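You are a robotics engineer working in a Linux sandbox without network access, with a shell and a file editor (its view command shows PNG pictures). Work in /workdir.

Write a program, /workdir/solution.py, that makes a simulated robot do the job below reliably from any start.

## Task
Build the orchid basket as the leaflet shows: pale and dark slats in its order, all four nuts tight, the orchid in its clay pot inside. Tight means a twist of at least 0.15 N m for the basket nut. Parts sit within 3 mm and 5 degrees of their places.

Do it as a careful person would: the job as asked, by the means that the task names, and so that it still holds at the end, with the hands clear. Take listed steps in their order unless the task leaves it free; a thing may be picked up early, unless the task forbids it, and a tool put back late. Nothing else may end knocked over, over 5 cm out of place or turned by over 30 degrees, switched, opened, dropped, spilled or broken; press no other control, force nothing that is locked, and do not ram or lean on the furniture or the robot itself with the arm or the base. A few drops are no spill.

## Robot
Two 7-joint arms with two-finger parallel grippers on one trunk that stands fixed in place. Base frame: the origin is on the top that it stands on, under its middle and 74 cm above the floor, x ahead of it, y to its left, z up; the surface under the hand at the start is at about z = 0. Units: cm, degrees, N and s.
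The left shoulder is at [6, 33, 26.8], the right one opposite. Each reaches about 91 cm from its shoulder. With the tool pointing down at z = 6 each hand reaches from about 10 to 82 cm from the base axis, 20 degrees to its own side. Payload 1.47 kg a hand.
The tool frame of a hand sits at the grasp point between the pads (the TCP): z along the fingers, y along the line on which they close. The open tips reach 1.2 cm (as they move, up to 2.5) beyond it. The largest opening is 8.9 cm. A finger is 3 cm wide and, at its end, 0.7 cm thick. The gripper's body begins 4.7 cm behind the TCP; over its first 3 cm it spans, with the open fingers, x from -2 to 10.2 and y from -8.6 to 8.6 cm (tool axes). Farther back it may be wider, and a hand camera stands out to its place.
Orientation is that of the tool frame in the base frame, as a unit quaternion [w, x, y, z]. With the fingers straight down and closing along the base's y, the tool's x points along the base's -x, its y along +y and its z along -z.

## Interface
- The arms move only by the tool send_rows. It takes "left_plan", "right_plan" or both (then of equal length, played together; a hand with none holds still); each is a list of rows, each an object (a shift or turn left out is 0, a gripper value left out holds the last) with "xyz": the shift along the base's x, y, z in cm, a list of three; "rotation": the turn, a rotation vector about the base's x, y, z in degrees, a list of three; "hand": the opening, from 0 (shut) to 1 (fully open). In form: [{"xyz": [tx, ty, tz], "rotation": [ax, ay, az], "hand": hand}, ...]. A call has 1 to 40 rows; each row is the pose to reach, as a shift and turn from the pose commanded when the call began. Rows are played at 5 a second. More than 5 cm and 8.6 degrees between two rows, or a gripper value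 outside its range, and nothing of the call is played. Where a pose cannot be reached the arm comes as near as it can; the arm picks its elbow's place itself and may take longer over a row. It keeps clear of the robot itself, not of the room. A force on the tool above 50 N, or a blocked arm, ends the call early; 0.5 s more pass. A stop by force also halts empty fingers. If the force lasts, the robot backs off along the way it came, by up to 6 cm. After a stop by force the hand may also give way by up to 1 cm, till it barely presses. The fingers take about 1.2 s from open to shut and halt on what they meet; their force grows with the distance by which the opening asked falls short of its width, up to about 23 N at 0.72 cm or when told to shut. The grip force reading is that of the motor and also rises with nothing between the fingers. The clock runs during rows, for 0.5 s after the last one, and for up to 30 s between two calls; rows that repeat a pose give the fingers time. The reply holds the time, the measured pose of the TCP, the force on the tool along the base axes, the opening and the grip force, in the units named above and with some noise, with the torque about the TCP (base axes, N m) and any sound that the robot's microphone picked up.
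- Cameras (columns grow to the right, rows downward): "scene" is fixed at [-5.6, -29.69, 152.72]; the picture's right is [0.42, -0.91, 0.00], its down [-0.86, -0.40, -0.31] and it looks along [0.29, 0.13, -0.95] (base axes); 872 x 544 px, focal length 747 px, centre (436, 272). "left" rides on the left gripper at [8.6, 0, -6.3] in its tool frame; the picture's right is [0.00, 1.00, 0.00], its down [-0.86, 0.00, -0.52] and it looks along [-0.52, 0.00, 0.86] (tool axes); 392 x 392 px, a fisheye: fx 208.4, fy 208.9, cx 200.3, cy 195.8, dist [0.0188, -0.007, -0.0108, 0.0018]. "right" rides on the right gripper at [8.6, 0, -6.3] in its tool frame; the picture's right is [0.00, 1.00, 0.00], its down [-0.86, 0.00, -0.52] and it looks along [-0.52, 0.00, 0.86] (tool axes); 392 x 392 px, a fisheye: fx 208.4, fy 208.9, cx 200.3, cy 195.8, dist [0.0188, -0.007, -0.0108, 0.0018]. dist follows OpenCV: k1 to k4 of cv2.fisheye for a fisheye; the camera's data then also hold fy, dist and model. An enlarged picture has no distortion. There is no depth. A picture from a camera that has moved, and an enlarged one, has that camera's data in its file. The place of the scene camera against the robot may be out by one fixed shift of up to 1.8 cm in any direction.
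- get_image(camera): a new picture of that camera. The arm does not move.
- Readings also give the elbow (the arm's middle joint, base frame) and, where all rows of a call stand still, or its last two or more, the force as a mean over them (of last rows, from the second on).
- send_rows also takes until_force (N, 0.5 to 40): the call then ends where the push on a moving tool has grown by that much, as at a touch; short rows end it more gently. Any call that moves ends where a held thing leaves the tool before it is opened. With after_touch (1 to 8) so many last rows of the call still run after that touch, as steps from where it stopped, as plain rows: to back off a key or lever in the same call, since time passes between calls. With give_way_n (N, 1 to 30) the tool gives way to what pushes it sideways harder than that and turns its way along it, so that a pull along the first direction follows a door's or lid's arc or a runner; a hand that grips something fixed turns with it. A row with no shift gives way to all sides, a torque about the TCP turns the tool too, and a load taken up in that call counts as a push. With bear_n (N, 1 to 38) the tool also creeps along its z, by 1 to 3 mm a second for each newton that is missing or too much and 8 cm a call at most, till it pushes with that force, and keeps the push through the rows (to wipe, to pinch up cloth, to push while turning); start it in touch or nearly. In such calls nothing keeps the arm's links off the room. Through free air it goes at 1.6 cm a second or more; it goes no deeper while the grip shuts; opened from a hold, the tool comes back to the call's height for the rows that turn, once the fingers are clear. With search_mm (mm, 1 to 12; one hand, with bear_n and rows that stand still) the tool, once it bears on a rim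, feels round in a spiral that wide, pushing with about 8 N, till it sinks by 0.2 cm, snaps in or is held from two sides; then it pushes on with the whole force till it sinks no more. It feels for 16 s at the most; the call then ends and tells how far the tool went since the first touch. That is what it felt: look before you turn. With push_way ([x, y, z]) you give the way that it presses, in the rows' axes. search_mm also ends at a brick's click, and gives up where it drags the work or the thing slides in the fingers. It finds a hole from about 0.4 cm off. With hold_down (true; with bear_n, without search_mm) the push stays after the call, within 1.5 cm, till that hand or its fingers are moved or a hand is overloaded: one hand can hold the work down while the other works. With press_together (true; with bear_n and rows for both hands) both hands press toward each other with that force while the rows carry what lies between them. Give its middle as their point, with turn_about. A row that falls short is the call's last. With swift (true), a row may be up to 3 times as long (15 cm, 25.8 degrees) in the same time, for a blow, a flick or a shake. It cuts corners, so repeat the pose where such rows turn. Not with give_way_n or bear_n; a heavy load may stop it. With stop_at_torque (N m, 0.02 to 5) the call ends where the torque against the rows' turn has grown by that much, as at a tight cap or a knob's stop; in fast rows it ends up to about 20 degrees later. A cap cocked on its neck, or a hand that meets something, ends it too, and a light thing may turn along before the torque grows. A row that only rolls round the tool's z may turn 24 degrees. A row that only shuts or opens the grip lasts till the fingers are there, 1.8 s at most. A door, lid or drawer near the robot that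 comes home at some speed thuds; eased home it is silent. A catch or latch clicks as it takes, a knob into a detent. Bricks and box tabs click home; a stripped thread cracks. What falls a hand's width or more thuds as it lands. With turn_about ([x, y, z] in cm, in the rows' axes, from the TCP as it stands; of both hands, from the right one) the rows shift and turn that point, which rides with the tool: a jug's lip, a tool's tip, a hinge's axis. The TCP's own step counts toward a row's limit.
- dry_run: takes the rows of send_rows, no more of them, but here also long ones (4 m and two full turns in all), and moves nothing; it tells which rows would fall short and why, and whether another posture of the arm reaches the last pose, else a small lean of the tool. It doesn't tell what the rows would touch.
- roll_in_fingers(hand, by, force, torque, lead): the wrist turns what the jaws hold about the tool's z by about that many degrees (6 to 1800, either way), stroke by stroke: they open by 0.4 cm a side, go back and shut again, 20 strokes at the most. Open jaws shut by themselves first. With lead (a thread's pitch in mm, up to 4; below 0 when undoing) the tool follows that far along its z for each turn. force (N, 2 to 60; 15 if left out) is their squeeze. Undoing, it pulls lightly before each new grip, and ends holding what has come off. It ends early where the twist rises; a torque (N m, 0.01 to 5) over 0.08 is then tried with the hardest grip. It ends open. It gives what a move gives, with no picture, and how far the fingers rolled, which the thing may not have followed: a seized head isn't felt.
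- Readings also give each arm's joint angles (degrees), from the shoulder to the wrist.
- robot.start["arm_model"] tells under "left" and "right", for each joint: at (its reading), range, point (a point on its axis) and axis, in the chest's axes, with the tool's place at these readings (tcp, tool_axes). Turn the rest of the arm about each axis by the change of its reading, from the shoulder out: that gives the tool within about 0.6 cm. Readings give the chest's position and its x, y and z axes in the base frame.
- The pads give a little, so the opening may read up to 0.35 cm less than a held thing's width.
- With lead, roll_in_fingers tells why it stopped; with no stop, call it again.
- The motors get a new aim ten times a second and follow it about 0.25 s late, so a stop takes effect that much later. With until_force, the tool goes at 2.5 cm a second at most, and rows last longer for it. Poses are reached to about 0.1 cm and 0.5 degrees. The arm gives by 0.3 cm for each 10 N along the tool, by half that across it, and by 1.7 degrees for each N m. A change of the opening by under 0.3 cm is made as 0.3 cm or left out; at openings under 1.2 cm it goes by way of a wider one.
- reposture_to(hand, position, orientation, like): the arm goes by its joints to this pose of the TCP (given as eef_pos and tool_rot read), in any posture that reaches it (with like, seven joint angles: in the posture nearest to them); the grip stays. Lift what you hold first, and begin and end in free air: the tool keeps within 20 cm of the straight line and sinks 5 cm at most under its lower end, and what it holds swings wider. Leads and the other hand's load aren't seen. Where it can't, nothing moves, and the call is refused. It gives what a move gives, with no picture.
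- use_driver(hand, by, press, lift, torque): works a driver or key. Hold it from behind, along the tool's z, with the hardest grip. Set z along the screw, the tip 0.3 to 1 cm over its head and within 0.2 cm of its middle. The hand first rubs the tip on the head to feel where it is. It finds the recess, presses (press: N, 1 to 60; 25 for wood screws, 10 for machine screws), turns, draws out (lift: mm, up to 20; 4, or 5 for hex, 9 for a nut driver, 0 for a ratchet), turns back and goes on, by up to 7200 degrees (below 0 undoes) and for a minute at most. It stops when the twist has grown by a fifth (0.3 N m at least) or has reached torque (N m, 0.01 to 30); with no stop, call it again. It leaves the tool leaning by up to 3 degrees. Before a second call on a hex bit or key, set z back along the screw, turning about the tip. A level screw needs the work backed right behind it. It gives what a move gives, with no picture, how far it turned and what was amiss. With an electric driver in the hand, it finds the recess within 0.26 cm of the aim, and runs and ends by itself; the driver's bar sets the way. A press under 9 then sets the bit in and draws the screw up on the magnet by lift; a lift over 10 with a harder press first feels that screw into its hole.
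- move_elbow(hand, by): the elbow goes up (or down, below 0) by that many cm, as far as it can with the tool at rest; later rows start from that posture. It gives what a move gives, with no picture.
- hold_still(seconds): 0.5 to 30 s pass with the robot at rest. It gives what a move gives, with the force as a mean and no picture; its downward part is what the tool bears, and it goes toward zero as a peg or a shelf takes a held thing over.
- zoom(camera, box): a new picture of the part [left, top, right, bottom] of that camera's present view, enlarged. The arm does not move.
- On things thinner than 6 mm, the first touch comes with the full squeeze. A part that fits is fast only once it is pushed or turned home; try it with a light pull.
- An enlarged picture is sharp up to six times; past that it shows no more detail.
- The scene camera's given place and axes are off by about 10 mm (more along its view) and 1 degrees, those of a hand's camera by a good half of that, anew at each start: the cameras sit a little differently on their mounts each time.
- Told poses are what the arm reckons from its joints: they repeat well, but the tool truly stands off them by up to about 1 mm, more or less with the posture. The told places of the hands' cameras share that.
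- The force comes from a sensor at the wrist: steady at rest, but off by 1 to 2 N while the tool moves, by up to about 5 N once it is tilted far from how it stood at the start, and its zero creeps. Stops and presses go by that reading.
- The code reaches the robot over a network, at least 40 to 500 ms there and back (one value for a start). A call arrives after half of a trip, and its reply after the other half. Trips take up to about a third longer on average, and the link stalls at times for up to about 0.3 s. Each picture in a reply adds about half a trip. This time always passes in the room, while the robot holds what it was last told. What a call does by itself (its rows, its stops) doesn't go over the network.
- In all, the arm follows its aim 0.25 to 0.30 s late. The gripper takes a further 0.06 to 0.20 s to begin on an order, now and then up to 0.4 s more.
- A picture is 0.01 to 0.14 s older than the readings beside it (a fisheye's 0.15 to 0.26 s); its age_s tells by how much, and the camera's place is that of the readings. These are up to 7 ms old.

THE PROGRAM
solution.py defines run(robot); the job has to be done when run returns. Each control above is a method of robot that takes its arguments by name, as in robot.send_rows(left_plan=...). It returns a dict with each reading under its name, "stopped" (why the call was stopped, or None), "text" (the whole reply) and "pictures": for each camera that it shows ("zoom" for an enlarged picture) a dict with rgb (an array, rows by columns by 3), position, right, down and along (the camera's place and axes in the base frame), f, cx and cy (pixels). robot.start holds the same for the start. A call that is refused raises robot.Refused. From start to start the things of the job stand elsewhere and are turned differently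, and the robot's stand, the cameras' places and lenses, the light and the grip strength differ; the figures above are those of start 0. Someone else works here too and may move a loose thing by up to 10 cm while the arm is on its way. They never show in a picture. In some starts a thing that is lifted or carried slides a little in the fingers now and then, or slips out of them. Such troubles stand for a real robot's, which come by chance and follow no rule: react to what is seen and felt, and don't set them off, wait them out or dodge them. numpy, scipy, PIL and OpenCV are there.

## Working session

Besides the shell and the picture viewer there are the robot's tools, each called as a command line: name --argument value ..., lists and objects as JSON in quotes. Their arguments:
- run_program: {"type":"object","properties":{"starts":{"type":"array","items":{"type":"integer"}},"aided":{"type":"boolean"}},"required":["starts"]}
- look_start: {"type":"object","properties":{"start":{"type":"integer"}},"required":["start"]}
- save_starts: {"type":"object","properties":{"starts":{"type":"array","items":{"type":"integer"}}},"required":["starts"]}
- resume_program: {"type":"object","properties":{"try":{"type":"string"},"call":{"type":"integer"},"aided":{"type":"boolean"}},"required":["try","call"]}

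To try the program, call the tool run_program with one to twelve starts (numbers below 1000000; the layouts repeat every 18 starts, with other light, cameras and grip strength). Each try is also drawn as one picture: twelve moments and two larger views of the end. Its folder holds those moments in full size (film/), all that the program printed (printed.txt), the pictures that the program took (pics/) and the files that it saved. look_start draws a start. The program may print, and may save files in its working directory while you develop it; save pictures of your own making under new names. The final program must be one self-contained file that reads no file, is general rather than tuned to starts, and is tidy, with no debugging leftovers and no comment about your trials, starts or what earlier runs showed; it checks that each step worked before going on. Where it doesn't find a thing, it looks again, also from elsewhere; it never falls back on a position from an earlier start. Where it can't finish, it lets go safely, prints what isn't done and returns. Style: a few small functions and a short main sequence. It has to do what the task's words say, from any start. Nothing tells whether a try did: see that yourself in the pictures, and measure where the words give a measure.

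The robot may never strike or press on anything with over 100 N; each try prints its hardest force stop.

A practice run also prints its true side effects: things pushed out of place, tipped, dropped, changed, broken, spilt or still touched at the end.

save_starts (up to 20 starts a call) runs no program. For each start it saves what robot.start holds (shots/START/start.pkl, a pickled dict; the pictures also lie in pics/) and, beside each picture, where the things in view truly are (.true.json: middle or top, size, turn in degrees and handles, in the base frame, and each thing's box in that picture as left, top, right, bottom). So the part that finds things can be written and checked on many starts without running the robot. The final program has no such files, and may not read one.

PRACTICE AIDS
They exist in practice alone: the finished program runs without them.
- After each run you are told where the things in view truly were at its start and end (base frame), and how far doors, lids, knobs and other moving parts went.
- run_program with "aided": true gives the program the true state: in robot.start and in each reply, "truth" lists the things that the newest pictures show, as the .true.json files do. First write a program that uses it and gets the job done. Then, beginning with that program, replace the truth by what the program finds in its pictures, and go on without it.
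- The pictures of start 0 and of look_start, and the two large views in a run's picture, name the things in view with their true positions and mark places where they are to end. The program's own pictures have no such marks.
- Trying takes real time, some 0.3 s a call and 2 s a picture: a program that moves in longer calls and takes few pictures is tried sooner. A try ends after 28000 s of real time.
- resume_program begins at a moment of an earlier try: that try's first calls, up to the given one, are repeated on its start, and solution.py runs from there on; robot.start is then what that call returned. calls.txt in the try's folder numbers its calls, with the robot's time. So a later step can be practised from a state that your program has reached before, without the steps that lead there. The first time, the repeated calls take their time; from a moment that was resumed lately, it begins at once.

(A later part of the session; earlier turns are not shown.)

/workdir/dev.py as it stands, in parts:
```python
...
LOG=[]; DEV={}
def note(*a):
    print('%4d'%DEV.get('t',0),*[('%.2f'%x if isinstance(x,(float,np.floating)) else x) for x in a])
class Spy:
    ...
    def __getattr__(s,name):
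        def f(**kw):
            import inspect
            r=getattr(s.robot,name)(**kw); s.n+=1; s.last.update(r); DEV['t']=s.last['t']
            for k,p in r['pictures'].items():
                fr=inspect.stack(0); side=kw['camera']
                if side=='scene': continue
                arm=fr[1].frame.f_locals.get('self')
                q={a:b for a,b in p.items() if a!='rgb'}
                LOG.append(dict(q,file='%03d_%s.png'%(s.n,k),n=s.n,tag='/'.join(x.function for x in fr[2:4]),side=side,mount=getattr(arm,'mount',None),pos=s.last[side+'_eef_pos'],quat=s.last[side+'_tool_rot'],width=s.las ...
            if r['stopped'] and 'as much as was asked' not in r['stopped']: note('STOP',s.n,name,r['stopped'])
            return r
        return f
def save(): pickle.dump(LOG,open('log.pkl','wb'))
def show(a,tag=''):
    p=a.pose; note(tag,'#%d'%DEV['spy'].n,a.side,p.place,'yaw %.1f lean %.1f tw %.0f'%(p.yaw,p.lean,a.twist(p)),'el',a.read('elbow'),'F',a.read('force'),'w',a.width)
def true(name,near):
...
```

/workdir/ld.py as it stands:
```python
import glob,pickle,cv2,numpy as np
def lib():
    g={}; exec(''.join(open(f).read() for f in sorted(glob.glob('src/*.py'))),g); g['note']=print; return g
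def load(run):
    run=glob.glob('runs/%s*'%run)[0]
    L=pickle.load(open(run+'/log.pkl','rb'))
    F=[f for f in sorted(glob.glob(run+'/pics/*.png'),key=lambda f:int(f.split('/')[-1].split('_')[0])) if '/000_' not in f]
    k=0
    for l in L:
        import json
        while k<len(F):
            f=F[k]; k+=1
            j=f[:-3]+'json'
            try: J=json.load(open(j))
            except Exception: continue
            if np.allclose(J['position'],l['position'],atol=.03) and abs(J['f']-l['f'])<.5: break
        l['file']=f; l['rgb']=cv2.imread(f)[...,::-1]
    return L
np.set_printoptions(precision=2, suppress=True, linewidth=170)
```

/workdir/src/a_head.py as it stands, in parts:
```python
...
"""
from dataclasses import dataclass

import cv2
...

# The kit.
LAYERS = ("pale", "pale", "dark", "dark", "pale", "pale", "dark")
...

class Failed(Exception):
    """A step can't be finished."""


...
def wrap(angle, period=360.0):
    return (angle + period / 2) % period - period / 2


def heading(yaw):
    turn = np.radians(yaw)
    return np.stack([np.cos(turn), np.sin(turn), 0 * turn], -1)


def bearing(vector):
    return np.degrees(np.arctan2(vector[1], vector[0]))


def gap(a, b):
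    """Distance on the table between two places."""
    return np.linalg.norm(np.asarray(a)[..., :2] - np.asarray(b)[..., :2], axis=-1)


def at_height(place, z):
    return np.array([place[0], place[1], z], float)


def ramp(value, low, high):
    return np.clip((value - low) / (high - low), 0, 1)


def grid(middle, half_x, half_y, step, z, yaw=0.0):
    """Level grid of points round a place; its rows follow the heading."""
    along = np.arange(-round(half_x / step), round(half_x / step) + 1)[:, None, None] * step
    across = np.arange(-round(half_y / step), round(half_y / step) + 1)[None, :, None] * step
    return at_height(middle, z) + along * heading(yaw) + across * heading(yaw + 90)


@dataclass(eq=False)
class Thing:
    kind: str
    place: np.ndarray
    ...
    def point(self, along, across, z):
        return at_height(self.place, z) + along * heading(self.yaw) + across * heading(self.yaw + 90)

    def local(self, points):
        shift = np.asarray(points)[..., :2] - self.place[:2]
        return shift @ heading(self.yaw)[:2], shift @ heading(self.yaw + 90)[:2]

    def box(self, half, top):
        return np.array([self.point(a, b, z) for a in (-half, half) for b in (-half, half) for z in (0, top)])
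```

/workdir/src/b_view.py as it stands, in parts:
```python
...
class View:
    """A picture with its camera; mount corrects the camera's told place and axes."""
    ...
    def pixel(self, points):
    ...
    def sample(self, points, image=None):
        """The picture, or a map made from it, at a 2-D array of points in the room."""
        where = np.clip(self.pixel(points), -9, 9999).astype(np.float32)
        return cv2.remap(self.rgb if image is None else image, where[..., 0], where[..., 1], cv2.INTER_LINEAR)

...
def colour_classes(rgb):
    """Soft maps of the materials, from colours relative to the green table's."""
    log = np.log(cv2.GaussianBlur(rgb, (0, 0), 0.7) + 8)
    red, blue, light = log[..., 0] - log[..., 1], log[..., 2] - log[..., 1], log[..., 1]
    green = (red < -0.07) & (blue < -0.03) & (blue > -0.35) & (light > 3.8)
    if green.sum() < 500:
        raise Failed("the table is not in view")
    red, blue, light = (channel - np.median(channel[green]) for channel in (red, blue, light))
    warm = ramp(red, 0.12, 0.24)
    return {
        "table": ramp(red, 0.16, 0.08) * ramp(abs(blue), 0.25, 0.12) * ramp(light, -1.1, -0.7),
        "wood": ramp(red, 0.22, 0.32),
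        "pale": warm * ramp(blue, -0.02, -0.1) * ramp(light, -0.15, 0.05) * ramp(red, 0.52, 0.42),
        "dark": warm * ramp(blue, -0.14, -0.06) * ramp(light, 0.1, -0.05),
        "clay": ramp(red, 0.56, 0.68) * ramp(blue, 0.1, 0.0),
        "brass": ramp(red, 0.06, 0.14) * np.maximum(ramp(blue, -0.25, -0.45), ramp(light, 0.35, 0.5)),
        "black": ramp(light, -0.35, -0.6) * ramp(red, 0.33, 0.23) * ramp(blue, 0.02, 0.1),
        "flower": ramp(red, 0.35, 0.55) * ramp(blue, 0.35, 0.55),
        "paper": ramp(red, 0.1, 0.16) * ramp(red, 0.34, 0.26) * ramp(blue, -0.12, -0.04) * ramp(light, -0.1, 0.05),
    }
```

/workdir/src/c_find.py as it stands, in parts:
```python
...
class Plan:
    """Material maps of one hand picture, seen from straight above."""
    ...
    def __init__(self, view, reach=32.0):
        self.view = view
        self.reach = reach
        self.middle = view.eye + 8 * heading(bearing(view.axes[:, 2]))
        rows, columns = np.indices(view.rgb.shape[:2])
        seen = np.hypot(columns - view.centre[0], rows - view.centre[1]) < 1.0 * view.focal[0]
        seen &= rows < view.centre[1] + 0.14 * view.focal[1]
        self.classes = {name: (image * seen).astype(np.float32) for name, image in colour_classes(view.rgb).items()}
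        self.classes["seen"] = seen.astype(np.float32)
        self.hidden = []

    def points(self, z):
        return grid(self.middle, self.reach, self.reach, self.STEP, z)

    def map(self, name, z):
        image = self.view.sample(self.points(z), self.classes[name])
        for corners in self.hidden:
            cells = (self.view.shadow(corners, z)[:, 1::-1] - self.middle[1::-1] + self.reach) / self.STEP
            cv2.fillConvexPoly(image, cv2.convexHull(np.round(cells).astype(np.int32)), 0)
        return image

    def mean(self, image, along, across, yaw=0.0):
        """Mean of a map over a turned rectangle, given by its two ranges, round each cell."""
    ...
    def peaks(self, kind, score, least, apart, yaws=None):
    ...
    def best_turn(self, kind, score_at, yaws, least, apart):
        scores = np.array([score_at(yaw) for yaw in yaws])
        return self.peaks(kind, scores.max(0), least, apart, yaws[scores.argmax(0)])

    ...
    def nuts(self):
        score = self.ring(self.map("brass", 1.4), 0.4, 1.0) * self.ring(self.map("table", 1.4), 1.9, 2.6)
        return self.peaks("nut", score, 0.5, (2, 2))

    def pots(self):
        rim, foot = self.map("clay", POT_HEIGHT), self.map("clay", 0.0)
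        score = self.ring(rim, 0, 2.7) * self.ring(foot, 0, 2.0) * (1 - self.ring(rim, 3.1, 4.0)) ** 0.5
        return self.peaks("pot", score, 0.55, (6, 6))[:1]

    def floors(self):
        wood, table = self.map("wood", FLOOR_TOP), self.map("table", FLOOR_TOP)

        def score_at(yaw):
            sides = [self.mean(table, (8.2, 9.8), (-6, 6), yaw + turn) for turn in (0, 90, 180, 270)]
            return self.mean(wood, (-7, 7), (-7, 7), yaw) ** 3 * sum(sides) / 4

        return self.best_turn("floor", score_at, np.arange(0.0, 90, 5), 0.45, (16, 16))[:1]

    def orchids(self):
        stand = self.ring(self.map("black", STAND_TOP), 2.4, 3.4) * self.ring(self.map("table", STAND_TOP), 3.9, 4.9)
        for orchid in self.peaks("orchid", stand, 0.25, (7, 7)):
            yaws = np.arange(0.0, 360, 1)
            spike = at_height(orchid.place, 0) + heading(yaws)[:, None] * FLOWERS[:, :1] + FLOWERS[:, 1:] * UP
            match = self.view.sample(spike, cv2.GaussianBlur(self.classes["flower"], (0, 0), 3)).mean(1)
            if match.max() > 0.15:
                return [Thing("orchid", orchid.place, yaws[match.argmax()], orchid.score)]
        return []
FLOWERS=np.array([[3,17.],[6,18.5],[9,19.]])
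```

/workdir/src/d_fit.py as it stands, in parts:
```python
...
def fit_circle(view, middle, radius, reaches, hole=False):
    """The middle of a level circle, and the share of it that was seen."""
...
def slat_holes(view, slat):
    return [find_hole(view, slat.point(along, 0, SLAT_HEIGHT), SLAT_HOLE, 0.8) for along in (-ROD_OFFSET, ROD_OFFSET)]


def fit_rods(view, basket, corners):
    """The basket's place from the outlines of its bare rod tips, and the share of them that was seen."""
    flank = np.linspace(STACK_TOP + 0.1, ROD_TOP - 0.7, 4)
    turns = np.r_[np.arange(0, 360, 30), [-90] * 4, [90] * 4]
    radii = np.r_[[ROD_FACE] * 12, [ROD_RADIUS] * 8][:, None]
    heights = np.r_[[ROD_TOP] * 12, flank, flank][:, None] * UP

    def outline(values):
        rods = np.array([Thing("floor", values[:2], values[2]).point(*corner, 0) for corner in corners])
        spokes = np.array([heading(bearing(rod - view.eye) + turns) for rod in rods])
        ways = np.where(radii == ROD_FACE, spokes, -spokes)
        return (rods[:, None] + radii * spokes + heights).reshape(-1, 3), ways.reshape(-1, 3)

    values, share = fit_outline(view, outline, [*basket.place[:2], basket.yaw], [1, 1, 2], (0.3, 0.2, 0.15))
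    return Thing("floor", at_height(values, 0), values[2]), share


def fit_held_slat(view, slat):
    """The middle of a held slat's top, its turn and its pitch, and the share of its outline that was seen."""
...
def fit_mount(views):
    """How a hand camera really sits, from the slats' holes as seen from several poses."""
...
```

View /workdir/v/t.png

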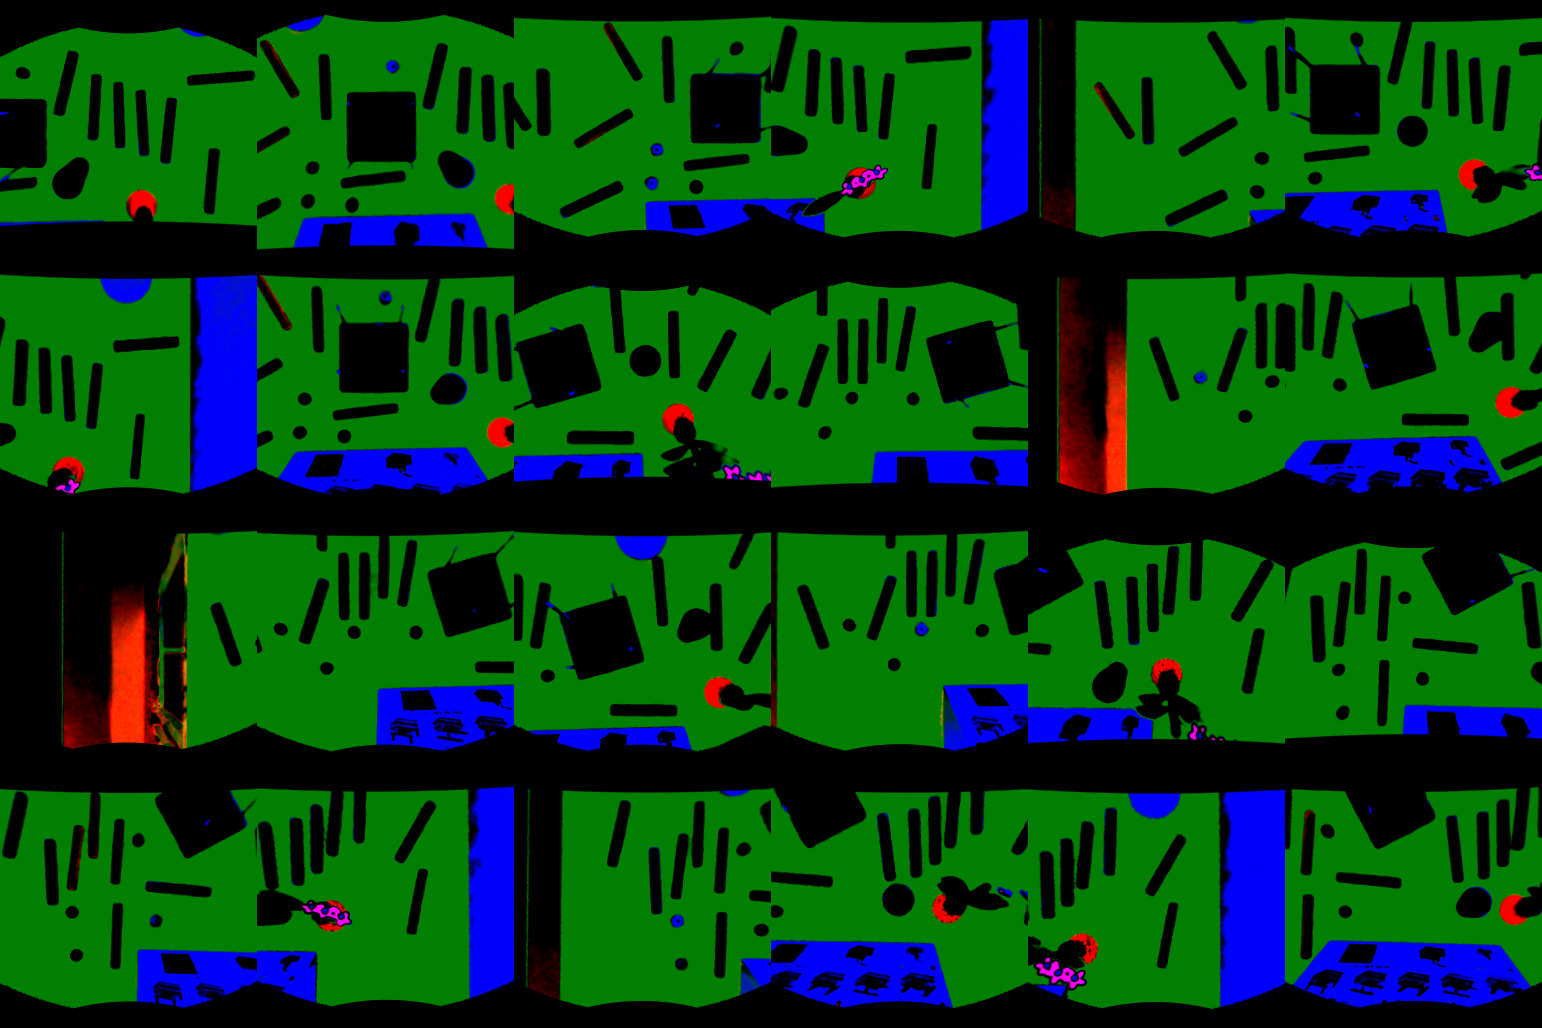

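```bash
cd /workdir && python3 - <<'E'
s=open('src/a_head.py').read()
a=s.index('# The kit.'); b=s.index('class Failed')
s=s[:a]+'''# The kit, and the leaflet's layers from the floor up.
LAYERS = ("pale", "pale", "dark", "dark", "pale", "pale", "dark")
SLAT_LENGTH, SLAT_WIDTH, SLAT_HEIGHT, SLAT_HOLE = 15.6, 2.0, 1.2, 0.39
FLOOR_HALF, FLOOR_TOP = 8.0, 1.7
ROD_OFFSET, ROD_TOP, ROD_RADIUS, ROD_FACE = 6.0, 11.4, 0.3, 0.22
CORNERS = [(a, b) for a in (-ROD_OFFSET, ROD_OFFSET) for b in (-ROD_OFFSET, ROD_OFFSET)]
STACK_TOP = FLOOR_TOP + len(LAYERS) * SLAT_HEIGHT
POT_RADIUS, POT_HEIGHT = 2.9, 7.5
NUT_RADIUS, NUT_HEIGHT, NUT_HOLE = 1.2, 1.8, 0.3
STAND_RADIUS, STAND_TOP = 3.6, 0.5
ORCHID_HEIGHT = 20.5
FLOWERS = np.array([[3.0, 17.0], [6.0, 18.5], [9.0, 19.0]])  # from the cane, and above the table

FULL_OPENING = 8.9
TRAVEL = 25.0  # the empty hand clears everything on the table at this height
UP = np.array([0.0, 0.0, 1.0])


@dataclass
class Grasp:
    """How a kind of part is taken from above."""
    width: float
    opening: float
    height: float  # of the TCP over the part's foot
    travel: float  # of the TCP while the part is carried
    turns: int  # the part looks the same in this many turned positions
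    offsets: tuple = (0.0,)
    leans: tuple = (0.0, 12.0, -12.0, 22.0, -22.0)


SLAT_GRASP = Grasp(SLAT_WIDTH, 3.3, 2.7, TRAVEL, 2, (0.0, 1.5, -1.5, 2.8, -2.8, 5.5, -5.5))
GRASPS = {"pale": SLAT_GRASP, "dark": SLAT_GRASP, "nut": Grasp(2.3, 3.8, 3.1, TRAVEL, 12),
          "pot": Grasp(5.7, 7.6, 7.2, 29.5, 12), "orchid": Grasp(1.2, 3.5, 16.5, 31.0, 2, leans=(0.0,))}


'''+s[b:]
s=s.replace("from dataclasses import dataclass\n","from dataclasses import dataclass, replace\nfrom itertools import product\n")
s=s.replace('''@dataclass(eq=False)
class Thing:
    kind: str''','''def circle(middle, radius, z):
    return at_height(middle, z) + radius * heading(np.arange(0.0, 360, 20))


def pointing_down(yaw, lean=0.0):
    """Tool axes with the camera toward yaw; a lean swings the fingertips toward the camera's side."""
    return Rotation.from_euler("ZXY", [yaw, 180, lean], degrees=True)


@dataclass
class Pose:
    """Of a hand: in the base frame or, as a hold, in the frame of the part that it holds."""
    place: np.ndarray
    yaw: float
    lean: float = 0.0

    @property
    def way(self):
        return heading(self.yaw) * np.sin(np.radians(self.lean)) - UP * np.cos(np.radians(self.lean))

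    @property
    def turn(self):
        return pointing_down(self.yaw, self.lean)

    def at(self, z):
        return replace(self, place=at_height(self.place, z))

    def drawn_to(self, z):
        """Moved along its own fingers to height z."""
        return replace(self, place=self.place + self.way * (z - self.place[2]) / self.way[2])


@dataclass(eq=False)
class Thing:
    """A part, or a place for one; place is the middle of its foot."""
    kind: str''')
s=s.replace('''    def box(self, half, top):
        return np.array([self.point(a, b, z) for a in (-half, half) for b in (-half, half) for z in (0, top)])
''','''    def box(self, half, top):
        return np.array([self.point(a, b, z) for a in (-half, half) for b in (-half, half) for z in (0, top)])

    def turned(self):
        """The same part in each of the turned positions that look alike."""
        turns = GRASPS[self.kind].turns
        return [replace(self, yaw=self.yaw + 360 * k / turns) for k in range(turns)]

    def hand(self, hold):
        """The pose of a hand that has this hold on the part."""
        return Pose(self.point(*hold.place[:2], self.place[2] + hold.place[2]), self.yaw + hold.yaw, hold.lean)

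    def hold(self, hand):
        return Pose(np.r_[self.local(hand.place), hand.place[2] - self.place[2]], hand.yaw - self.yaw, hand.lean)
''')
open('src/a_head.py','w').write(s)

s=open('src/b_view.py').read()
s=s.replace('''        "black":''','''        "steel": ramp(red, 0.3, 0.24) * ramp(blue, 0.04, 0.12) * ramp(light, -0.4, -0.1),
        "black":''')
open('src/b_view.py','w').write(s)

s=open('src/c_find.py').read()
s=s.replace("FLOWERS=np.array([[3,17.],[6,18.5],[9,19.]])\n","").replace("FLOWERS=np.array([[3,17.],[6,18.5],[9,19.]])","")
a=s.index("    def floors(self):"); b=s.index("    def orchids(self):")
s=s[:a]+'''    def baskets(self, top):
        heights = (FLOOR_TOP, top)
        wood = np.min([self.map("wood", z) for z in heights], axis=0)
        table = np.max([self.map("table", z) for z in heights], axis=0)

        def score_at(yaw):
            sides = [self.mean(table, (8.2, 9.8), (-6, 6), yaw + turn) for turn in (0, 90, 180, 270)]
            return self.mean(wood, (-7, 7), (-7, 7), yaw) ** 3 * sum(sides) / 4

        return self.best_turn("basket", score_at, np.arange(0.0, 90, 5), 0.45, (16, 16))[:1]

'''+s[b:]
s=s.rstrip()+'''

    def leaflet_edge(self):
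        score = self.mean(self.map("paper", 0), (0.3, 1.3), (-3, 3)) * self.mean(self.map("table", 0), (-1.3, -0.3), (-3, 3))
        return [thing.place for thing in self.peaks("leaflet", score, 0.7, (5, 3)) if thing.place[0] > 30]

    def table_span(self):
        """The values of y at which the table's top is seen."""
        return self.points(0)[0, (self.map("table", 0) > 0.9).sum(0) * self.STEP > 15, 1]

    def covers(self, thing):
        """Whether a thing would have shown well in this picture."""
        corners = thing.box(4.0, 0)[None]
        return gap(thing.place, self.middle) < 0.5 * self.view.eye[2] and self.view.sample(corners, self.classes["seen"]).all()
'''
s=s.replace('''self.peaks("orchid", stand, 0.25, (7, 7))''','''self.peaks("orchid", stand, 0.2, (7, 7))''')
s=s.replace('''        self.middle = view.eye + 8 * heading''','''        self.middle = view.eye + 8 * heading''')
open('src/c_find.py','w').write(s)

s=open('src/d_fit.py').read()
s=s.replace('"floor"','"basket"')
s=s.replace('''def fit_rods(view''','''def find_rods(view, basket):
    """The basket's place roughly, as the pattern of four metal tips that lies nearest to it."""
    step, z = 0.1, ROD_TOP - 0.5
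    classes = colour_classes(view.rgb)
    metal = view.sample(grid(basket.place, 12, 12, step, z), classes["steel"])
    blobs = cv2.GaussianBlur(metal, (0, 0), 0.2 / step) - cv2.GaussianBlur(metal, (0, 0), 0.6 / step)
    places, best = grid(basket.place, 2, 2, step, 0), replace(basket, score=-1)
    for yaw in basket.yaw + np.arange(-8.0, 8.1, 1):
        cells = [np.round((Thing("", np.zeros(2), yaw).point(*corner, 0)[:2] + 10) / step).astype(int) for corner in CORNERS]
        score = np.mean([np.minimum(blobs[i:i + len(places), j:j + len(places)], 0.6) for i, j in cells], axis=0)
        if score.max() > best.score:
            best = Thing("basket", places[np.unravel_index(score.argmax(), score.shape)], yaw, score.max())
    return best


def fit_rods(view''')
s=s.replace('''    return Thing("basket", at_height(values, 0), values[2]), share''','''    return Thing("basket", at_height(values, 0), values[2], share)''')
s=s.replace('''    """The basket's place from the outlines of its bare rod tips, and the share of them that was seen."""''','''    """The basket's place from the outlines of its bare rod tips; its score is the share that was seen."""''')
s=s.replace('''def find_rods(''','''def measure(view, thing):
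    """A part's exact place from a close picture, or None if it isn't there."""
    if thing.kind in LAYERS:
        holes = slat_holes(view, thing)
        if any(hole is None for hole in holes) or abs(gap(*holes) - 2 * ROD_OFFSET) > 0.3:
            return None
        return replace(thing, place=at_height(sum(holes) / 2, 0), yaw=bearing(holes[1] - holes[0]))
    radius, z = {"pot": (POT_RADIUS, POT_HEIGHT), "nut": (NUT_RADIUS, NUT_HEIGHT), "orchid": (STAND_RADIUS, STAND_TOP)}[thing.kind]
    middle, share = fit_circle(view, at_height(thing.place, z), radius, (0.6, 0.3, 0.2))
    note("   measure", thing.kind, middle, share)
    return replace(thing, place=at_height(middle, 0)) if share > 0.45 else None


def find_rods(''')
open('src/d_fit.py','w').write(s)
E
cat > src/e_arm.py <<'E'


# ---------------------------------------------------------------- arms

def finger_reach(opening):
    """How far the fingertips stand out beyond the TCP."""
    return np.sqrt(30.25 - (opening / 2 - 0.9) ** 2) - 3


def clearance(pose, opening, obstacles):
    """The least distance from the hand, and the way it comes in by, to any of these points."""
    tip, half = finger_reach(opening), opening / 2
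    back, front, side, end = np.array([
        (-1.5, 1.5, half + 0.75, tip), (-1.5, 1.5, half + 1.35, tip - 1.4), (-1.5, 1.5, half + 2.0, tip - 3.3),
        (-1.5, 1.5, half + 3.4, tip - 4.6), (-0.9, 0.9, 5.7 + 0.34 * opening, tip - 6.0),
        (-3.0, 3.0, 5.3, -4.5), (-3.9, 3.9, 5.3, -8.0), (-5.8, 11.0, 2.5, -8.5), (7.0, 11.0, 2.5, -6.0),
    ]).T[..., None]
    x, y, z = ((obstacles[gap(obstacles, pose.place) < 26] - pose.place) @ pose.turn.as_matrix()).T
    return np.max([back - x, x - front, abs(y) - side, z - end], axis=0).min(initial=9.0)


class Arm:
    def __init__(self, robot, side, readings):
        self.robot, self.side, self.readings = robot, side, readings
        self.outward = 1 if side == "left" else -1
        self.shoulder = np.array(robot.start["arm_model"][side]["point"][0]) + robot.start["chest position"]
        self.mount = np.zeros(6)

    def read(self, name):
        return np.array(self.readings[f"{self.side}_{name}"])

    def call(self, control, **arguments):
        reply = getattr(self.robot, control)(**arguments)
        self.readings.update(reply)
        return reply

    @property
    def turn(self):
        return Rotation.from_quat(np.roll(self.read("tool_rot"), -1))

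    @property
    def pose(self):
        yaw = bearing(self.turn.apply([0, 1, 0])) + 90
        return Pose(self.read("eef_pos"), yaw, (pointing_down(yaw).inv() * self.turn).as_rotvec(degrees=True)[1])

    @property
    def width(self):
        return float(self.read("grip_width"))

    def holds(self, kind):
        return abs(self.width - GRASPS[kind].width) < 0.4

    def twist(self, pose):
        """How far the wrist is turned from having the camera on the far side of the hand."""
        return wrap(pose.yaw - bearing(pose.place - self.shoulder))

    def reaches(self, pose):
        wrist = pose.place - 25 * pose.way - self.shoulder
        radius = np.hypot(*wrist[:2])
        return radius > 19 and np.hypot(radius - 7.6, wrist[2]) < 63.5 and abs(self.twist(pose)) < 145

    def is_at(self, pose, within):
        return np.linalg.norm(self.pose.place - pose.place) < within and (self.turn * pose.turn.inv()).magnitude() < 0.1 * within

    def play(self, poses, opening=None, **options):
        """Plays poses as rows. False if something stopped them."""
        while poses:
            here, turn, rows = self.pose, self.turn, []
            for pose in poses[:40]:
                rotation = (pose.turn * turn.inv()).as_rotvec(degrees=True)
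                if np.linalg.norm(rotation) > 150:
                    break
                rows.append({"xyz": (pose.place - here.place).tolist(), "rotation": rotation.tolist()})
            if opening is not None:
                rows[0]["hand"] = opening / FULL_OPENING
            if self.call("send_rows", **{f"{self.side}_plan": rows}, **options)["stopped"]:
                return False
            poses = poses[len(rows):]
        return True

    def swing(self, goal, opening=None):
        """A quick move above everything, round the shoulder; the hand first rises if it is low."""
        self.rise(min(goal.place[2], TRAVEL))
        wrist = self.outward * self.read("joint angles")[6]
        start, end = (np.array([gap(pose.place, self.shoulder), bearing(pose.place - self.shoulder),
                                pose.place[2], self.twist(pose), pose.lean]) for pose in (self.pose, goal))
        start[3] = wrist + wrap(start[3] - wrist)
        way = end - start
        length = np.linalg.norm([way[0], np.radians(way[1]) * max(start[0], end[0]), way[2]])
        count = int(max(length / 6, np.hypot(way[1] + way[3], way[4]) / 14)) + 2
        poses = []
        for share in np.arange(1, count + 1) / count:
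            radius, azimuth, z, twist, lean = start + way * share ** 2 * (3 - 2 * share)
            poses.append(Pose(at_height(self.shoulder + radius * heading(azimuth), z), azimuth + twist, lean))
        return self.play(poses + [goal] * 2, opening, swift=True)

    def move(self, goal, step=4.0, rest=0, **options):
        """A straight move."""
        here = self.pose
        shift, turn, lean = goal.place - here.place, wrap(goal.yaw - here.yaw), goal.lean - here.lean
        count = int(max(np.linalg.norm(shift) / step, np.hypot(turn, lean) / 7)) + 1
        poses = [Pose(here.place + shift * share, here.yaw + turn * share, here.lean + lean * share)
                 for share in np.arange(1, count + 1) / count]
        return self.play(poses + [goal] * rest, **options)

    def rise(self, z):
        """Draws the hand back along its fingers to height z."""
        for _ in range(3):
            if self.pose.place[2] < z - 1:
                self.move(self.pose.drawn_to(z), 3.0)

    def feel(self, goal, step=0.5):
        """A slow straight move that ends at a touch. True if nothing was touched."""
        return self.move(goal, step, until_force=4.0)

    def settle(self, goal):
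        """A short move that is corrected until the readings agree."""
        for _ in range(4):
            if not self.move(goal, 1.0, rest=2):
                return False
            if gap(self.pose.place, goal.place) < 0.06 and abs(wrap(self.pose.yaw - goal.yaw)) < 0.35:
                break
        return self.is_at(goal, 0.3)

    def grip(self, opening):
        self.call("send_rows", **{f"{self.side}_plan": [{"hand": opening / FULL_OPENING}]})

    def look(self):
        return View(self.robot.get_image(camera=self.side)["pictures"][self.side], self.mount)

    def zoom(self, view, points):
        """An enlarged picture of points that lie in a view just taken."""
        pixels = view.pixel(points).reshape(-1, 2)
        half = np.clip(np.ptp(pixels, axis=0).max() / 2, 30, 150)
        middle = np.clip((pixels.max(0) + pixels.min(0)) / 2, half, len(view.rgb) - half)
        box = [*(middle - half).tolist(), *(middle + half).tolist()]
        return View(self.robot.zoom(camera=self.side, box=box)["pictures"]["zoom"], self.mount)
E
cat > src/f_table.py <<'E'


# ---------------------------------------------------------------- what lies where

def surface(thing):
    """Points on the top of a loose thing, with some room round the tall ones."""
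    if thing.kind in LAYERS:
        return grid(thing.place, SLAT_LENGTH / 2, SLAT_WIDTH / 2, 0.98, SLAT_HEIGHT, thing.yaw).reshape(-1, 3)
    if thing.kind == "nut":
        return circle(thing.place, NUT_RADIUS + 0.1, NUT_HEIGHT)
    if thing.kind == "pot":
        return circle(thing.place, POT_RADIUS + 0.5, POT_HEIGHT + 0.5)
    plant = grid(thing.point(3, 0, 0), 9, 3, 1.5, ORCHID_HEIGHT + 0.5, thing.yaw)
    return np.r_[plant.reshape(-1, 3), circle(thing.place, STAND_RADIUS, 6.0)]


class Table:
    """What has been seen on the table so far."""

    def __init__(self, arms):
        self.arms = arms
        self.things, self.leaflet = [], []
        self.basket, self.stack = None, FLOOR_TOP
        self.sides = [min(arm.shoulder[1] for arm in arms) - 9, max(arm.shoulder[1] for arm in arms) + 9]

    def of_kind(self, kind):
        return [thing for thing in self.things if thing.kind == kind]

    def take_in(self, view):
        """Brings the map up to date with a picture taken with an empty hand."""
        plan = Plan(view)
        span = [*plan.table_span(), *self.sides]
        self.sides = [min(span), max(span)]
        self.leaflet += [edge for edge in plan.leaflet_edge() if all(gap(edge, known) > 2 for known in self.leaflet)]
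        for basket in plan.baskets(self.stack):
            if self.basket is None:
                self.basket = basket
            elif plan.covers(basket) and gap(basket.place, self.basket.place) > 1.5:
                self.basket = replace(basket, yaw=self.basket.yaw + wrap(basket.yaw - self.basket.yaw, 90))
        if self.basket is not None:
            plan.hidden = [self.basket.box(FLOOR_HALF + 0.5, self.stack)]
        found = plan.slats("pale") + plan.slats("dark") + plan.nuts() + plan.pots() + plan.orchids()
        found = [thing for thing in found if self.basket is None or max(map(abs, self.basket.local(thing.place))) > FLOOR_HALF]
        self.things = [old for old in self.things if old.kind in ("pot", "orchid") or not plan.covers(old)]
        for new in found:
            same = [old for old in self.of_kind(new.kind) if new.kind in ("pot", "orchid") or gap(old.place, new.place) < 2]
            if not same or plan.covers(new):
                self.things = [old for old in self.things if old not in same] + [new]
        return found

    def obstacles(self, without=()):
        """Points that a hand has to keep clear of."""
        parts = [surface(thing) for thing in self.things if thing not in without]
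        for z in (2.0, 12.0, 22.0, 32.0):
            parts += [circle(arm.shoulder, 6.5, z) for arm in self.arms]
            parts += [grid((40, y), 40, 0, 1.5, z)[:, 0] for y in (self.sides[0] - 3, self.sides[1] + 2)]
        for edge, back in product(self.leaflet, np.arange(0.0, 18, 1.5)):
            parts.append(grid(edge + [back, 0, 0], 0, 4.5, 1.5, 1.25 * back + 1)[0])
        if self.basket is not None and self.basket not in without:
            parts.append(grid(self.basket.place, FLOOR_HALF, FLOOR_HALF, 1.0, self.stack + 0.3, self.basket.yaw).reshape(-1, 3))
            parts += [circle(self.basket.point(*corner, 0), 1.0, ROD_TOP + 1) for corner in CORNERS]
            parts.append(circle(self.basket.place, POT_RADIUS + 0.5, FLOOR_TOP + POT_HEIGHT + 0.5))
        return np.concatenate(parts)

    def rest_pose(self, arm):
        """Where an arm waits: drawn in and turned outward, as far as the table's side allows."""
        room = arm.outward * (self.sides[arm.outward > 0] - arm.shoulder[1]) - 16
        azimuth = arm.outward * np.degrees(np.arcsin(np.clip(room / 25, -0.2, 0.85)))
        return Pose(at_height(arm.shoulder + 25 * heading(azimuth), 34), azimuth)

    def effort(self, arm, pose, kind, obstacles):
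        """How awkward it is for an arm to come down to this pose; infinite if it can't."""
        grasp = GRASPS[kind]
        other = next(other for other in self.arms if other is not arm)
        beyond = self.rest_pose(other).place - pose.place
        if not (arm.reaches(pose) and arm.reaches(pose.drawn_to(grasp.travel))) or np.hypot(*beyond[:2]) < 23:
            return np.inf
        room = clearance(pose, grasp.opening, obstacles)
        if room < 0.1:
            return np.inf
        twist = arm.outward * arm.twist(pose)
        cramped = ramp(arm.outward * (self.sides[arm.outward > 0] - pose.place[1]), 30, 20)
        return (3 * ramp(room, 1.2, 0) + abs(gap(pose.place, arm.shoulder) - 40) / 20 + (twist / 110) ** 2
                + 4 * cramped * ramp(twist, 0, -90))
E
cat > src/g_job.py <<'E'


# ---------------------------------------------------------------- fetching parts

@dataclass
class Errand:
    """Which arm takes which part, how, and where it can bring it to without letting go."""
    cost: float
    arm: Arm
    thing: Thing
    hold: Pose
    goal: Thing


def holds_for(kind):
    grasp = GRASPS[kind]
    for offset, lean, yaw in product(grasp.offsets, grasp.leans, (0, 180) if kind == "orchid" else (0,)):
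        tilt = np.sin(np.radians(lean))
        yield Pose(np.array([offset - 2 * tilt, 0, grasp.height + 1.2 * abs(tilt)]), yaw, lean)


class Hands:
    """Both arms, of which one works at a time."""

    def __init__(self, robot):
        readings = dict(robot.start)
        self.arms = [Arm(robot, side, readings) for side in ("left", "right")]
        self.table = Table(self.arms)
        self.missed = []
        for arm in self.arms:
            if arm.side in robot.start["pictures"]:
                self.table.take_in(View(robot.start["pictures"][arm.side], arm.mount))

    def use(self, arm):
        for other in self.arms:
            if other is not arm and not other.is_at(self.table.rest_pose(other), 3):
                other.swing(self.table.rest_pose(other))
        return arm

    def survey(self, round_number=0):
        """Looks over the whole table; each round does so from other places."""
        shift, yaw = (0, 7, -5)[round_number % 3], (0, 25, -25)[round_number % 3]
        for arm in self.arms:
            self.use(arm)
            rows = [30 + shift, 49 + shift / 2]
            for y in np.arange(9.0 + shift, 75, 21):
                limit = arm.outward * self.table.sides[arm.outward > 0] - 16
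                for x in rows:
                    pose = Pose(np.array([x, arm.outward * min(y, limit), 35]), yaw)
                    if arm.reaches(pose) and arm.swing(pose):
                        self.table.take_in(arm.look())
                if y > arm.outward * self.table.sides[arm.outward > 0] - 24:
                    break
                rows.reverse()

    def calibrate(self, arm):
        """Finds how an arm's camera sits by looking at the slats from five poses."""
        slats = np.array([thing.place for thing in self.table.things if thing.kind in LAYERS]).reshape(-1, 3)
        obstacles, sites = self.table.obstacles(), []
        for site in grid((36, arm.shoulder[1]), 15, 33, 3, 0).reshape(-1, 3):
            azimuth = bearing(site - arm.shoulder)
            poses = [Pose(at_height(site, z), azimuth + arm.outward * twist)
                     for twist, z in ((-60, 17), (30, 26), (30, 16), (30, 9), (120, 17))]
            sites.append((ramp(gap(slats, site), 20, 8).sum(), poses))
        tries = 0
        for _, poses in sorted(sites, key=lambda site: -site[0]):
            if tries < 3 and all(self.table.effort(arm, pose, "pale", obstacles) < 2.8 for pose in poses):
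                views, tries = [], tries + 1
                for pose in poses:
                    if abs(wrap(pose.yaw - self.use(arm).pose.yaw)) > 2 or gap(pose.place, arm.pose.place) > 1:
                        arm.swing(pose.at(TRAVEL), SLAT_GRASP.opening)
                    arm.move(pose, 0.5, rest=2, until_force=4.0)
                    views.append(arm.look())
                mount = fit_mount(views)
                if mount is not None:
                    arm.mount = mount
                    return
        raise Failed(f"the {arm.side} camera could not be calibrated")

    def delivery(self, arm, hold, goals, obstacles):
        """The least effort with which a part in this hold gets to one of the goals, and that goal."""
        if abs(hold.place[0]) > 3.2 or abs(hold.lean) > (15 if goals[0].kind in LAYERS else 6):
            return np.inf, None
        efforts = [self.table.effort(arm, goal.hand(hold), goal.kind, obstacles) + goal.score for goal in goals]
        return min(efforts), goals[np.argmin(efforts)] if min(efforts) < np.inf else None

    def errand(self, things, goals):
        """The easiest way to take one of these things; parts that lie in the basket's way go first."""
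        best = Errand(np.inf, None, None, None, None)
        around = self.table.obstacles([self.table.basket, *things])
        nearby = {thing: self.table.obstacles([thing]) for thing in things}
        for arm, hold in product(self.arms, holds_for(goals[0].kind)):
            effort, goal = self.delivery(arm, hold, goals, around)
            base = min(effort, 10) + 0.35 * abs(hold.place[0]) + 0.15 * abs(hold.lean)
            for thing in things:
                cost = base + 0.6 * min(gap(thing.place, self.table.basket.place), 22)
                for turned in thing.turned() if cost < best.cost else []:
                    pose = turned.hand(hold)
                    misses = sum(2 + 4 * (abs(wrap(pose.yaw - old.yaw)) + abs(pose.lean - old.lean) < 10)
                                 for old in self.missed if gap(old.place, pose.place) < 4)
                    total = cost + misses + self.table.effort(arm, pose, thing.kind, nearby[thing])
                    best = Errand(total, arm, turned, hold, goal) if total < best.cost else best
        return best

    def pick(self, errand):
        """Measures a part from close by and lifts it. True if it is in the hand."""
        arm, grasp, pose = errand.arm, GRASPS[errand.thing.kind], errand.thing.hand(errand.hold)
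        start = pose.drawn_to(pose.place[2] + 7.5)
        if arm.swing(pose.drawn_to(TRAVEL), grasp.opening) and arm.move(start, 0.5, rest=2, until_force=4.0):
            thing = measure(arm.look(), errand.thing)
            if thing is not None:
                pose = thing.hand(errand.hold)
                if arm.settle(pose.drawn_to(start.place[2] - 1)) and arm.feel(pose) and arm.is_at(pose, 0.4):
                    arm.grip(0)
                    if arm.holds(thing.kind):
                        self.table.things = [old for old in self.table.things if gap(old.place, thing.place) > 1.5]
                    else:
                        arm.grip(grasp.opening)
        arm.rise(grasp.travel)
        note("   pick", errand.thing.kind, arm.side, pose.place, "yaw", wrap(pose.yaw), "tw", arm.twist(pose), "hold", errand.hold.place[0], errand.hold.lean, "cost", errand.cost, "w", arm.width, errand.goal is not None)
        if not arm.holds(errand.thing.kind):
            self.missed.append(pose)
        return arm.holds(errand.thing.kind)

    def set_aside(self, errand, goals):
        """Puts a held part down on a free spot from which it can be brought to a goal."""
        arm, kind = errand.arm, errand.thing.kind
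        obstacles = self.table.obstacles()
        spots = grid((36, np.mean(self.table.sides)), 16, 44, 2, 0).reshape(-1, 3)
        spots = [Thing(kind, spot, yaw) for spot in spots for yaw in (0, 45, 90, 135)]
        room = [gap(surface(spot)[::4, None], obstacles[gap(obstacles, spot.place) < 16]).min(initial=6.0) for spot in spots]
        for number in np.argsort([gap(spot.place, goals[0].place) / 30 - free for spot, free in zip(spots, room)])[:400]:
            efforts = {spot: self.table.effort(arm, spot.hand(errand.hold), kind, obstacles) for spot in spots[number].turned()}
            spot = min(efforts, key=efforts.get)
            if room[number] > 2 and efforts[spot] < 5 and self.errand([spot], goals).goal is not None:
                pose = spot.hand(errand.hold)
                note("   aside", spot.place, spot.yaw, room[number])
                if arm.swing(pose.drawn_to(GRASPS[kind].travel)) and arm.holds(kind):
                    arm.feel(pose.drawn_to(pose.place[2] - 0.3))
                    arm.grip(GRASPS[kind].opening)
                    self.table.things.append(spot)
                return
        raise Failed(f"no free spot to put the {kind} part down on")

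    def fetch(self, goals):
        """Picks up a part for one of these places, passing it on over the table where that is needed."""
        kind, surveys = goals[0].kind, 0
        for _ in range(12):
            errand = self.errand(self.table.of_kind(kind), goals)
            if errand.arm is None:
                surveys += 1
                if surveys > 3:
                    break
                self.survey(surveys)
                continue
            arm = self.use(errand.arm)
            arm.swing(errand.thing.hand(errand.hold).drawn_to(GRASPS[kind].travel), GRASPS[kind].opening)
            found = self.table.take_in(arm.look())
            errand = self.errand([thing for thing in found if thing.kind == kind and gap(thing.place, errand.thing.place) < 2.5], goals)
            if errand.arm is None:
                note("   not there")
                self.missed.append(arm.pose.drawn_to(GRASPS[kind].height))
            elif self.use(errand.arm) and self.pick(errand):
                if errand.goal is not None:
                    return errand
                self.set_aside(errand, goals)
        raise Failed(f"no {kind} part could be picked up")

    def locate_basket(self, arm, pose, corners=CORNERS):
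        """Measures the basket from above its middle, with the hand turned and as high as in pose."""
        for back, aside in ((4.5, 0), (1.5, 1.5), (7.5, -1.5)):
            basket = self.table.basket
            arm.swing(replace(pose, place=Thing("", basket.place, pose.yaw).point(-back, aside, pose.place[2])))
            view = arm.look()
            close = arm.zoom(view, basket.box(ROD_OFFSET + 2, ROD_TOP)[1::2])
            rough = find_rods(close, basket)
            exact = fit_rods(close, rough, corners)
            note("   basket", rough.place[:2], rough.score, exact.place[:2], exact.yaw, exact.score)
            if exact.score > 0.55:
                self.table.basket = exact
                return
            for moved in Plan(view).baskets(self.table.stack):
                self.table.basket = replace(moved, yaw=basket.yaw + wrap(moved.yaw - basket.yaw, 90))
        raise Failed("the basket's rods are not to be seen")


# ---------------------------------------------------------------- the steps of the leaflet

def slat_place(basket, layer, side):
    frame = replace(basket, yaw=basket.yaw + 90 * (layer % 2))
    return Thing(LAYERS[layer], frame.point(0, side * ROD_OFFSET, FLOOR_TOP + layer * SLAT_HEIGHT), frame.yaw, 0.0)


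def nearest_turn(place, yaw):
    return min(place.turned(), key=lambda turned: abs(wrap(turned.yaw - yaw)))


def seat_pot(hands):
    for _ in range(4):
        errand = hands.fetch(Thing("pot", at_height(hands.table.basket.place, FLOOR_TOP), 0.0, 0.0).turned())
        arm = errand.arm
        hands.locate_basket(arm, errand.goal.hand(errand.hold).at(GRASPS["pot"].travel))
        pose = replace(errand.goal, place=at_height(hands.table.basket.place, FLOOR_TOP)).hand(errand.hold)
        arm.swing(pose.at(GRASPS["pot"].travel))
        arm.feel(pose.at(pose.place[2] + 2))
        arm.settle(pose.at(pose.place[2] + 1.5))
        arm.look()
        arm.feel(pose.at(pose.place[2] - 0.6), 0.25)
        note("   pot seated", arm.pose.place - pose.place)
        arm.grip(GRASPS["pot"].opening)
        arm.rise(TRAVEL)
        return


def thread_slat(hands, errand, layer, side):
    """Brings a held slat over its two rods and down them. False if it was lost on the way."""
    arm, hold = errand.arm, errand.hold
    for nudge in ((0, 0), (0, 0), (0.1, 0), (-0.1, 0), (0, 0.1), (0, -0.1)):
        hands.locate_basket(arm, errand.goal.hand(hold).at(TRAVEL))
        place = nearest_turn(slat_place(hands.table.basket, layer, side), errand.goal.yaw)
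        above = replace(place, place=place.point(*nudge, ROD_TOP + 0.7))
        if arm.holds(place.kind):
            arm.swing(above.hand(hold).at(TRAVEL))
            arm.feel(replace(above, place=above.place + UP).hand(hold))
        if not arm.holds(place.kind):
            return False
        arm.settle(replace(above, place=above.place + UP).hand(hold))
        values, share = fit_held_slat(arm.look(), replace(above, place=above.place + UP * (1 + SLAT_HEIGHT)))
        note("   held", values[:3] - above.place - UP * (1 + SLAT_HEIGHT), values[3] - above.yaw, values[4], share)
        if share > 0.5:
            level = Rotation.from_rotvec(-values[4] * heading(values[3] + 90), degrees=True)
            hand = Pose(values[:3] + level.apply(arm.pose.place - values[:3]), arm.pose.yaw, arm.pose.lean + values[4])
            hold = Thing(place.kind, values[:3] - UP * SLAT_HEIGHT, values[3]).hold(hand)
        arm.settle(above.hand(hold))
        seat = place.hand(hold).place[2]
        arm.feel(arm.pose.at(max(seat - 0.5, 8.7)))
        note("   low", arm.pose.place[2], "seat", seat)
        if arm.pose.place[2] < max(seat, 8.7) + 0.45 or not arm.holds(place.kind):
            arm.grip(SLAT_WIDTH + 0.6)
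            arm.move(arm.pose.at(TRAVEL), 3.0, rest=2)
            arm.look()
            return True
        arm.move(arm.pose.at(TRAVEL), 3.0)
    raise Failed("a slat does not go onto its rods")


def lay_slat(hands, layer, side):
    for _ in range(4):
        errand = hands.fetch(slat_place(hands.table.basket, layer, side).turned())
        if thread_slat(hands, errand, layer, side):
            hands.table.stack = FLOOR_TOP + (layer + 1) * SLAT_HEIGHT
            return
    raise Failed("a slat keeps slipping out of the hand")


def run(robot):
    hands = Hands(robot)
    DEV['hands'] = hands
    hands.survey()
    report(hands)
    for arm in hands.arms:
        hands.calibrate(arm)
    seat_pot(hands)
    for layer, side in product(range(len(LAYERS)), (-1, 1)):
        note("layer", layer, side)
        lay_slat(hands, layer, side)
    hands.use(None)
    dump(hands)
E
cat >> dev.py <<'E'
def report(h):
    T=h.table; note('survey',{k:len(T.of_kind(k)) for k in GRASPS},'sides',np.array(T.sides),'leaflet',np.min(T.leaflet,0)[:2] if T.leaflet else None,np.max(T.leaflet,0)[:2] if T.leaflet else None,'basket',T.basket and (T.basket.place[:2],float(T.basket.yaw)),[(t.kind,t.place[:2],float(t.yaw)) for t in T.things if t.kind in('pot','orchid','nut')])
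def dump(h):
    T=h.table; f=lambda t:(t.kind,t.place.tolist(),float(t.yaw),float(t.score))
    S=dict(things=[f(t) for t in T.things],basket=f(T.basket),leaflet=[list(map(float,e)) for e in T.leaflet],sides=list(map(float,T.sides)),stack=T.stack,mounts=[a.mount.tolist() for a in h.arms])
    open('state.txt','w').write(repr(S))
E
python3 - <<'E'
s=open('/workdir/dev.py').read()
s=s.replace("DEV['t']=s.last['t']\n","DEV['t']=s.last['t']; EL.append((s.n,*s.last['left_elbow'],*s.last['left_eef_pos'],*s.last['left_joint angles']))\n").replace("LOG=[];","LOG=[]; EL=[];")
s=s.replace("def save(): pickle.dump(LOG,open('log.pkl','wb'))","""def save():
    pickle.dump(LOG,open('log.pkl','wb')); pickle.dump(EL,open('el.pkl','wb')); TXT.close()
    h=DEV.get('hands'); print('max elbow y',max(e[2] for e in EL),'side',h and h.table.sides[1],'cpu',time.process_time())""")
s=s.replace("""    print('%4d'%DEV.get('t',0),*[('%.2f'%x if isinstance(x,(float,np.floating)) else x) for x in a])""","""    a=['%4d #%d'%(DEV.get('t',0),DEV['spy'].n),*[('%.2f'%x if isinstance(x,(float,np.floating)) else x) for x in a]]
    print(*a,file=TXT,flush=True)
    if not str(a[1]).startswith((' ','layer')): print(*a)""").replace("def note(*a):","TXT=open('notes.txt','w')\ndef note(*a):")
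open('/workdir/dev.py','w').write(s)
E
cat > t6.py <<'E'
from ld import *
import time
g=lib(); globals().update(g)
L=load('010')
B=Thing('basket',np.array([36.,-13,0]),-90); n=0
for l in L:
    v=View(l,l['mount'])
    if l['dev'].get('what')=='rods' and 'zoom' in l['file']:
        r=find_rods(v,Thing('basket',B.place+[1,-.7,0],-86)); e=fit_rods(v,r,CORNERS); print('zoom',r.place[:2],r.yaw,'%.2f'%r.score,e.place[:2],'%.1f %.2f'%(e.yaw,e.score))
    elif 'zoom' not in l['file'] and l['dev'].get('what')!='hand' and l['pos'][2]>20 and gap(l['pos'],B.place)<25:
        n=l['dev'].get('layer',n); print(l['file'][-13:],l['dev'].get('what'),n,[(b.place[:2],float(b.yaw),round(float(b.score),2)) for b in Plan(v).baskets(FLOOR_TOP+1.2*(n+1))])
E
python3 t6.py
```

```text
040_right.png None 0 []
048_right.png None 0 [(array([ 36.03, -13.47]), 0.0, 0.79)]
056_right.png None 0 [(array([ 36.07, -13.5 ]), 0.0, 0.99)]
/060_left.png None 0 [(array([ 36.11, -12.7 ]), 0.0, 0.98)]
/071_left.png rods 0 [(array([ 36.23, -13.04]), 0.0, 1.0)]
zoom [ 36.1 -13. ] -90.0 0.54 [ 36.06 -13.01] -89.9 0.85
/084_left.png seated 0 [(array([ 36.1 , -13.53]), 0.0, 0.96)]
/087_left.png None 0 [(array([ 34.69, -12.31]), 85.0, 0.48)]
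/098_left.png rods 0 [(array([ 36.13, -13.01]), 0.0, 0.73)]
zoom [ 36. -13.] -90.0 0.53 [ 36.05 -13.01] -89.8 0.86
/108_left.png seated 0 [(array([ 36.08, -13.23]), 0.0, 0.97)]
/111_left.png None 0 [(array([ 36.43, -11.69]), 0.0, 0.7)]
/122_left.png rods 1 [(array([ 36.55, -13.08]), 0.0, 0.86)]
zoom [ 36.1 -13.1] -90.0 0.50 [ 36.06 -13.02] -89.7 0.84
/133_left.png seated 1 [(array([ 36.82, -13.58]), 0.0, 0.96)]
/147_left.png rods 1 [(array([ 36.62, -13.17]), 0.0, 0.82)]
zoom [ 36.1 -13.2] -90.0 0.50 [ 36.05 -13.05] -89.8 0.84
/156_left.png seated 1 [(array([ 36.98, -12.63]), 0.0, 0.95)]
160_right.png None 1 [(array([ 35.74, -13.84]), 0.0, 0.93)]
170_right.png rods 2 [(array([ 35.96, -12.52]), 0.0, 0.78)]
zoom [ 36. -13.] -90.0 0.52 [ 35.95 -13.  ] -89.7 0.95
183_right.png seated 2 [(array([ 35.1 , -12.04]), 0.0, 0.85)]
186_right.png None 2 []
196_right.png rods 2 [(array([ 35.84, -12.5 ]), 0.0, 0.78)]
zoom [ 36. -13.] -90.0 0.52 [ 35.96 -13.  ] -89.7 0.94
208_right.png seated 2 [(array([ 36.59, -11.97]), 0.0, 0.87)]
221_right.png rods 3 [(array([ 36.43, -12.87]), 0.0, 0.67)]
zoom [ 35.9 -13.1] -90.0 0.52 [ 35.88 -13.02] -89.7 0.90
229_right.png seated 3 [(array([ 37.08, -13.43]), 0.0, 0.67)]
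242_right.png rods 3 [(array([ 36.31, -12.98]), 0.0, 0.73)]
zoom [ 35.9 -13.1] -90.0 0.50 [ 35.91 -12.99] -89.7 0.90
250_right.png seated 3 [(array([ 37.09, -12.39]), 0.0, 0.84)]
263_right.png rods 4 []
zoom [ 36. -13.] -90.0 0.54 [ 35.98 -12.99] -89.7 0.89
272_right.png seated 4 [(array([ 35.32, -11.64]), 0.0, 0.63)]
/286_left.png rods 4 [(array([ 36.03, -12.99]), 85.0, 0.53)]
zoom [ 36.1 -13.1] -90.0 0.52 [ 36.09 -13.02] -89.7 0.90
/296_left.png seated 4 [(array([ 36.65, -13.95]), 0.0, 0.63)]
310_right.png rods 5 [(array([ 36.24, -12.68]), 0.0, 0.5)]
zoom [ 35.9 -13.1] -90.0 0.48 [ 35.91 -13.  ] -89.6 0.89
320_right.png seated 5 [(array([ 37.6 , -12.86]), 85.0, 0.53)]
/334_left.png rods 5 [(array([ 36.42, -12.76]), 0.0, 0.57)]
zoom [ 36.1 -13.2] -90.0 0.47 [ 36.09 -13.06] -89.7 0.85
/341_left.png seated 5 [(array([ 37.21, -12.57]), 0.0, 0.61)]
/354_left.png rods 6 [(array([ 36.12, -13.33]), 0.0, 0.51)]
zoom [ 36.1 -13.1] -89.0 0.51 [ 36.1  -13.04] -89.5 0.89
/364_left.png seated 6 [(array([ 35.48, -14.31]), 0.0, 0.48)]
379_right.png rods 6 [(array([ 36.25, -12.61]), 0.0, 0.5)]
zoom [ 36. -13.] -90.0 0.51 [ 35.96 -13.  ] -89.5 0.88
392_right.png seated 6 [(array([ 36.6 , -11.86]), 0.0, 0.49)]
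```

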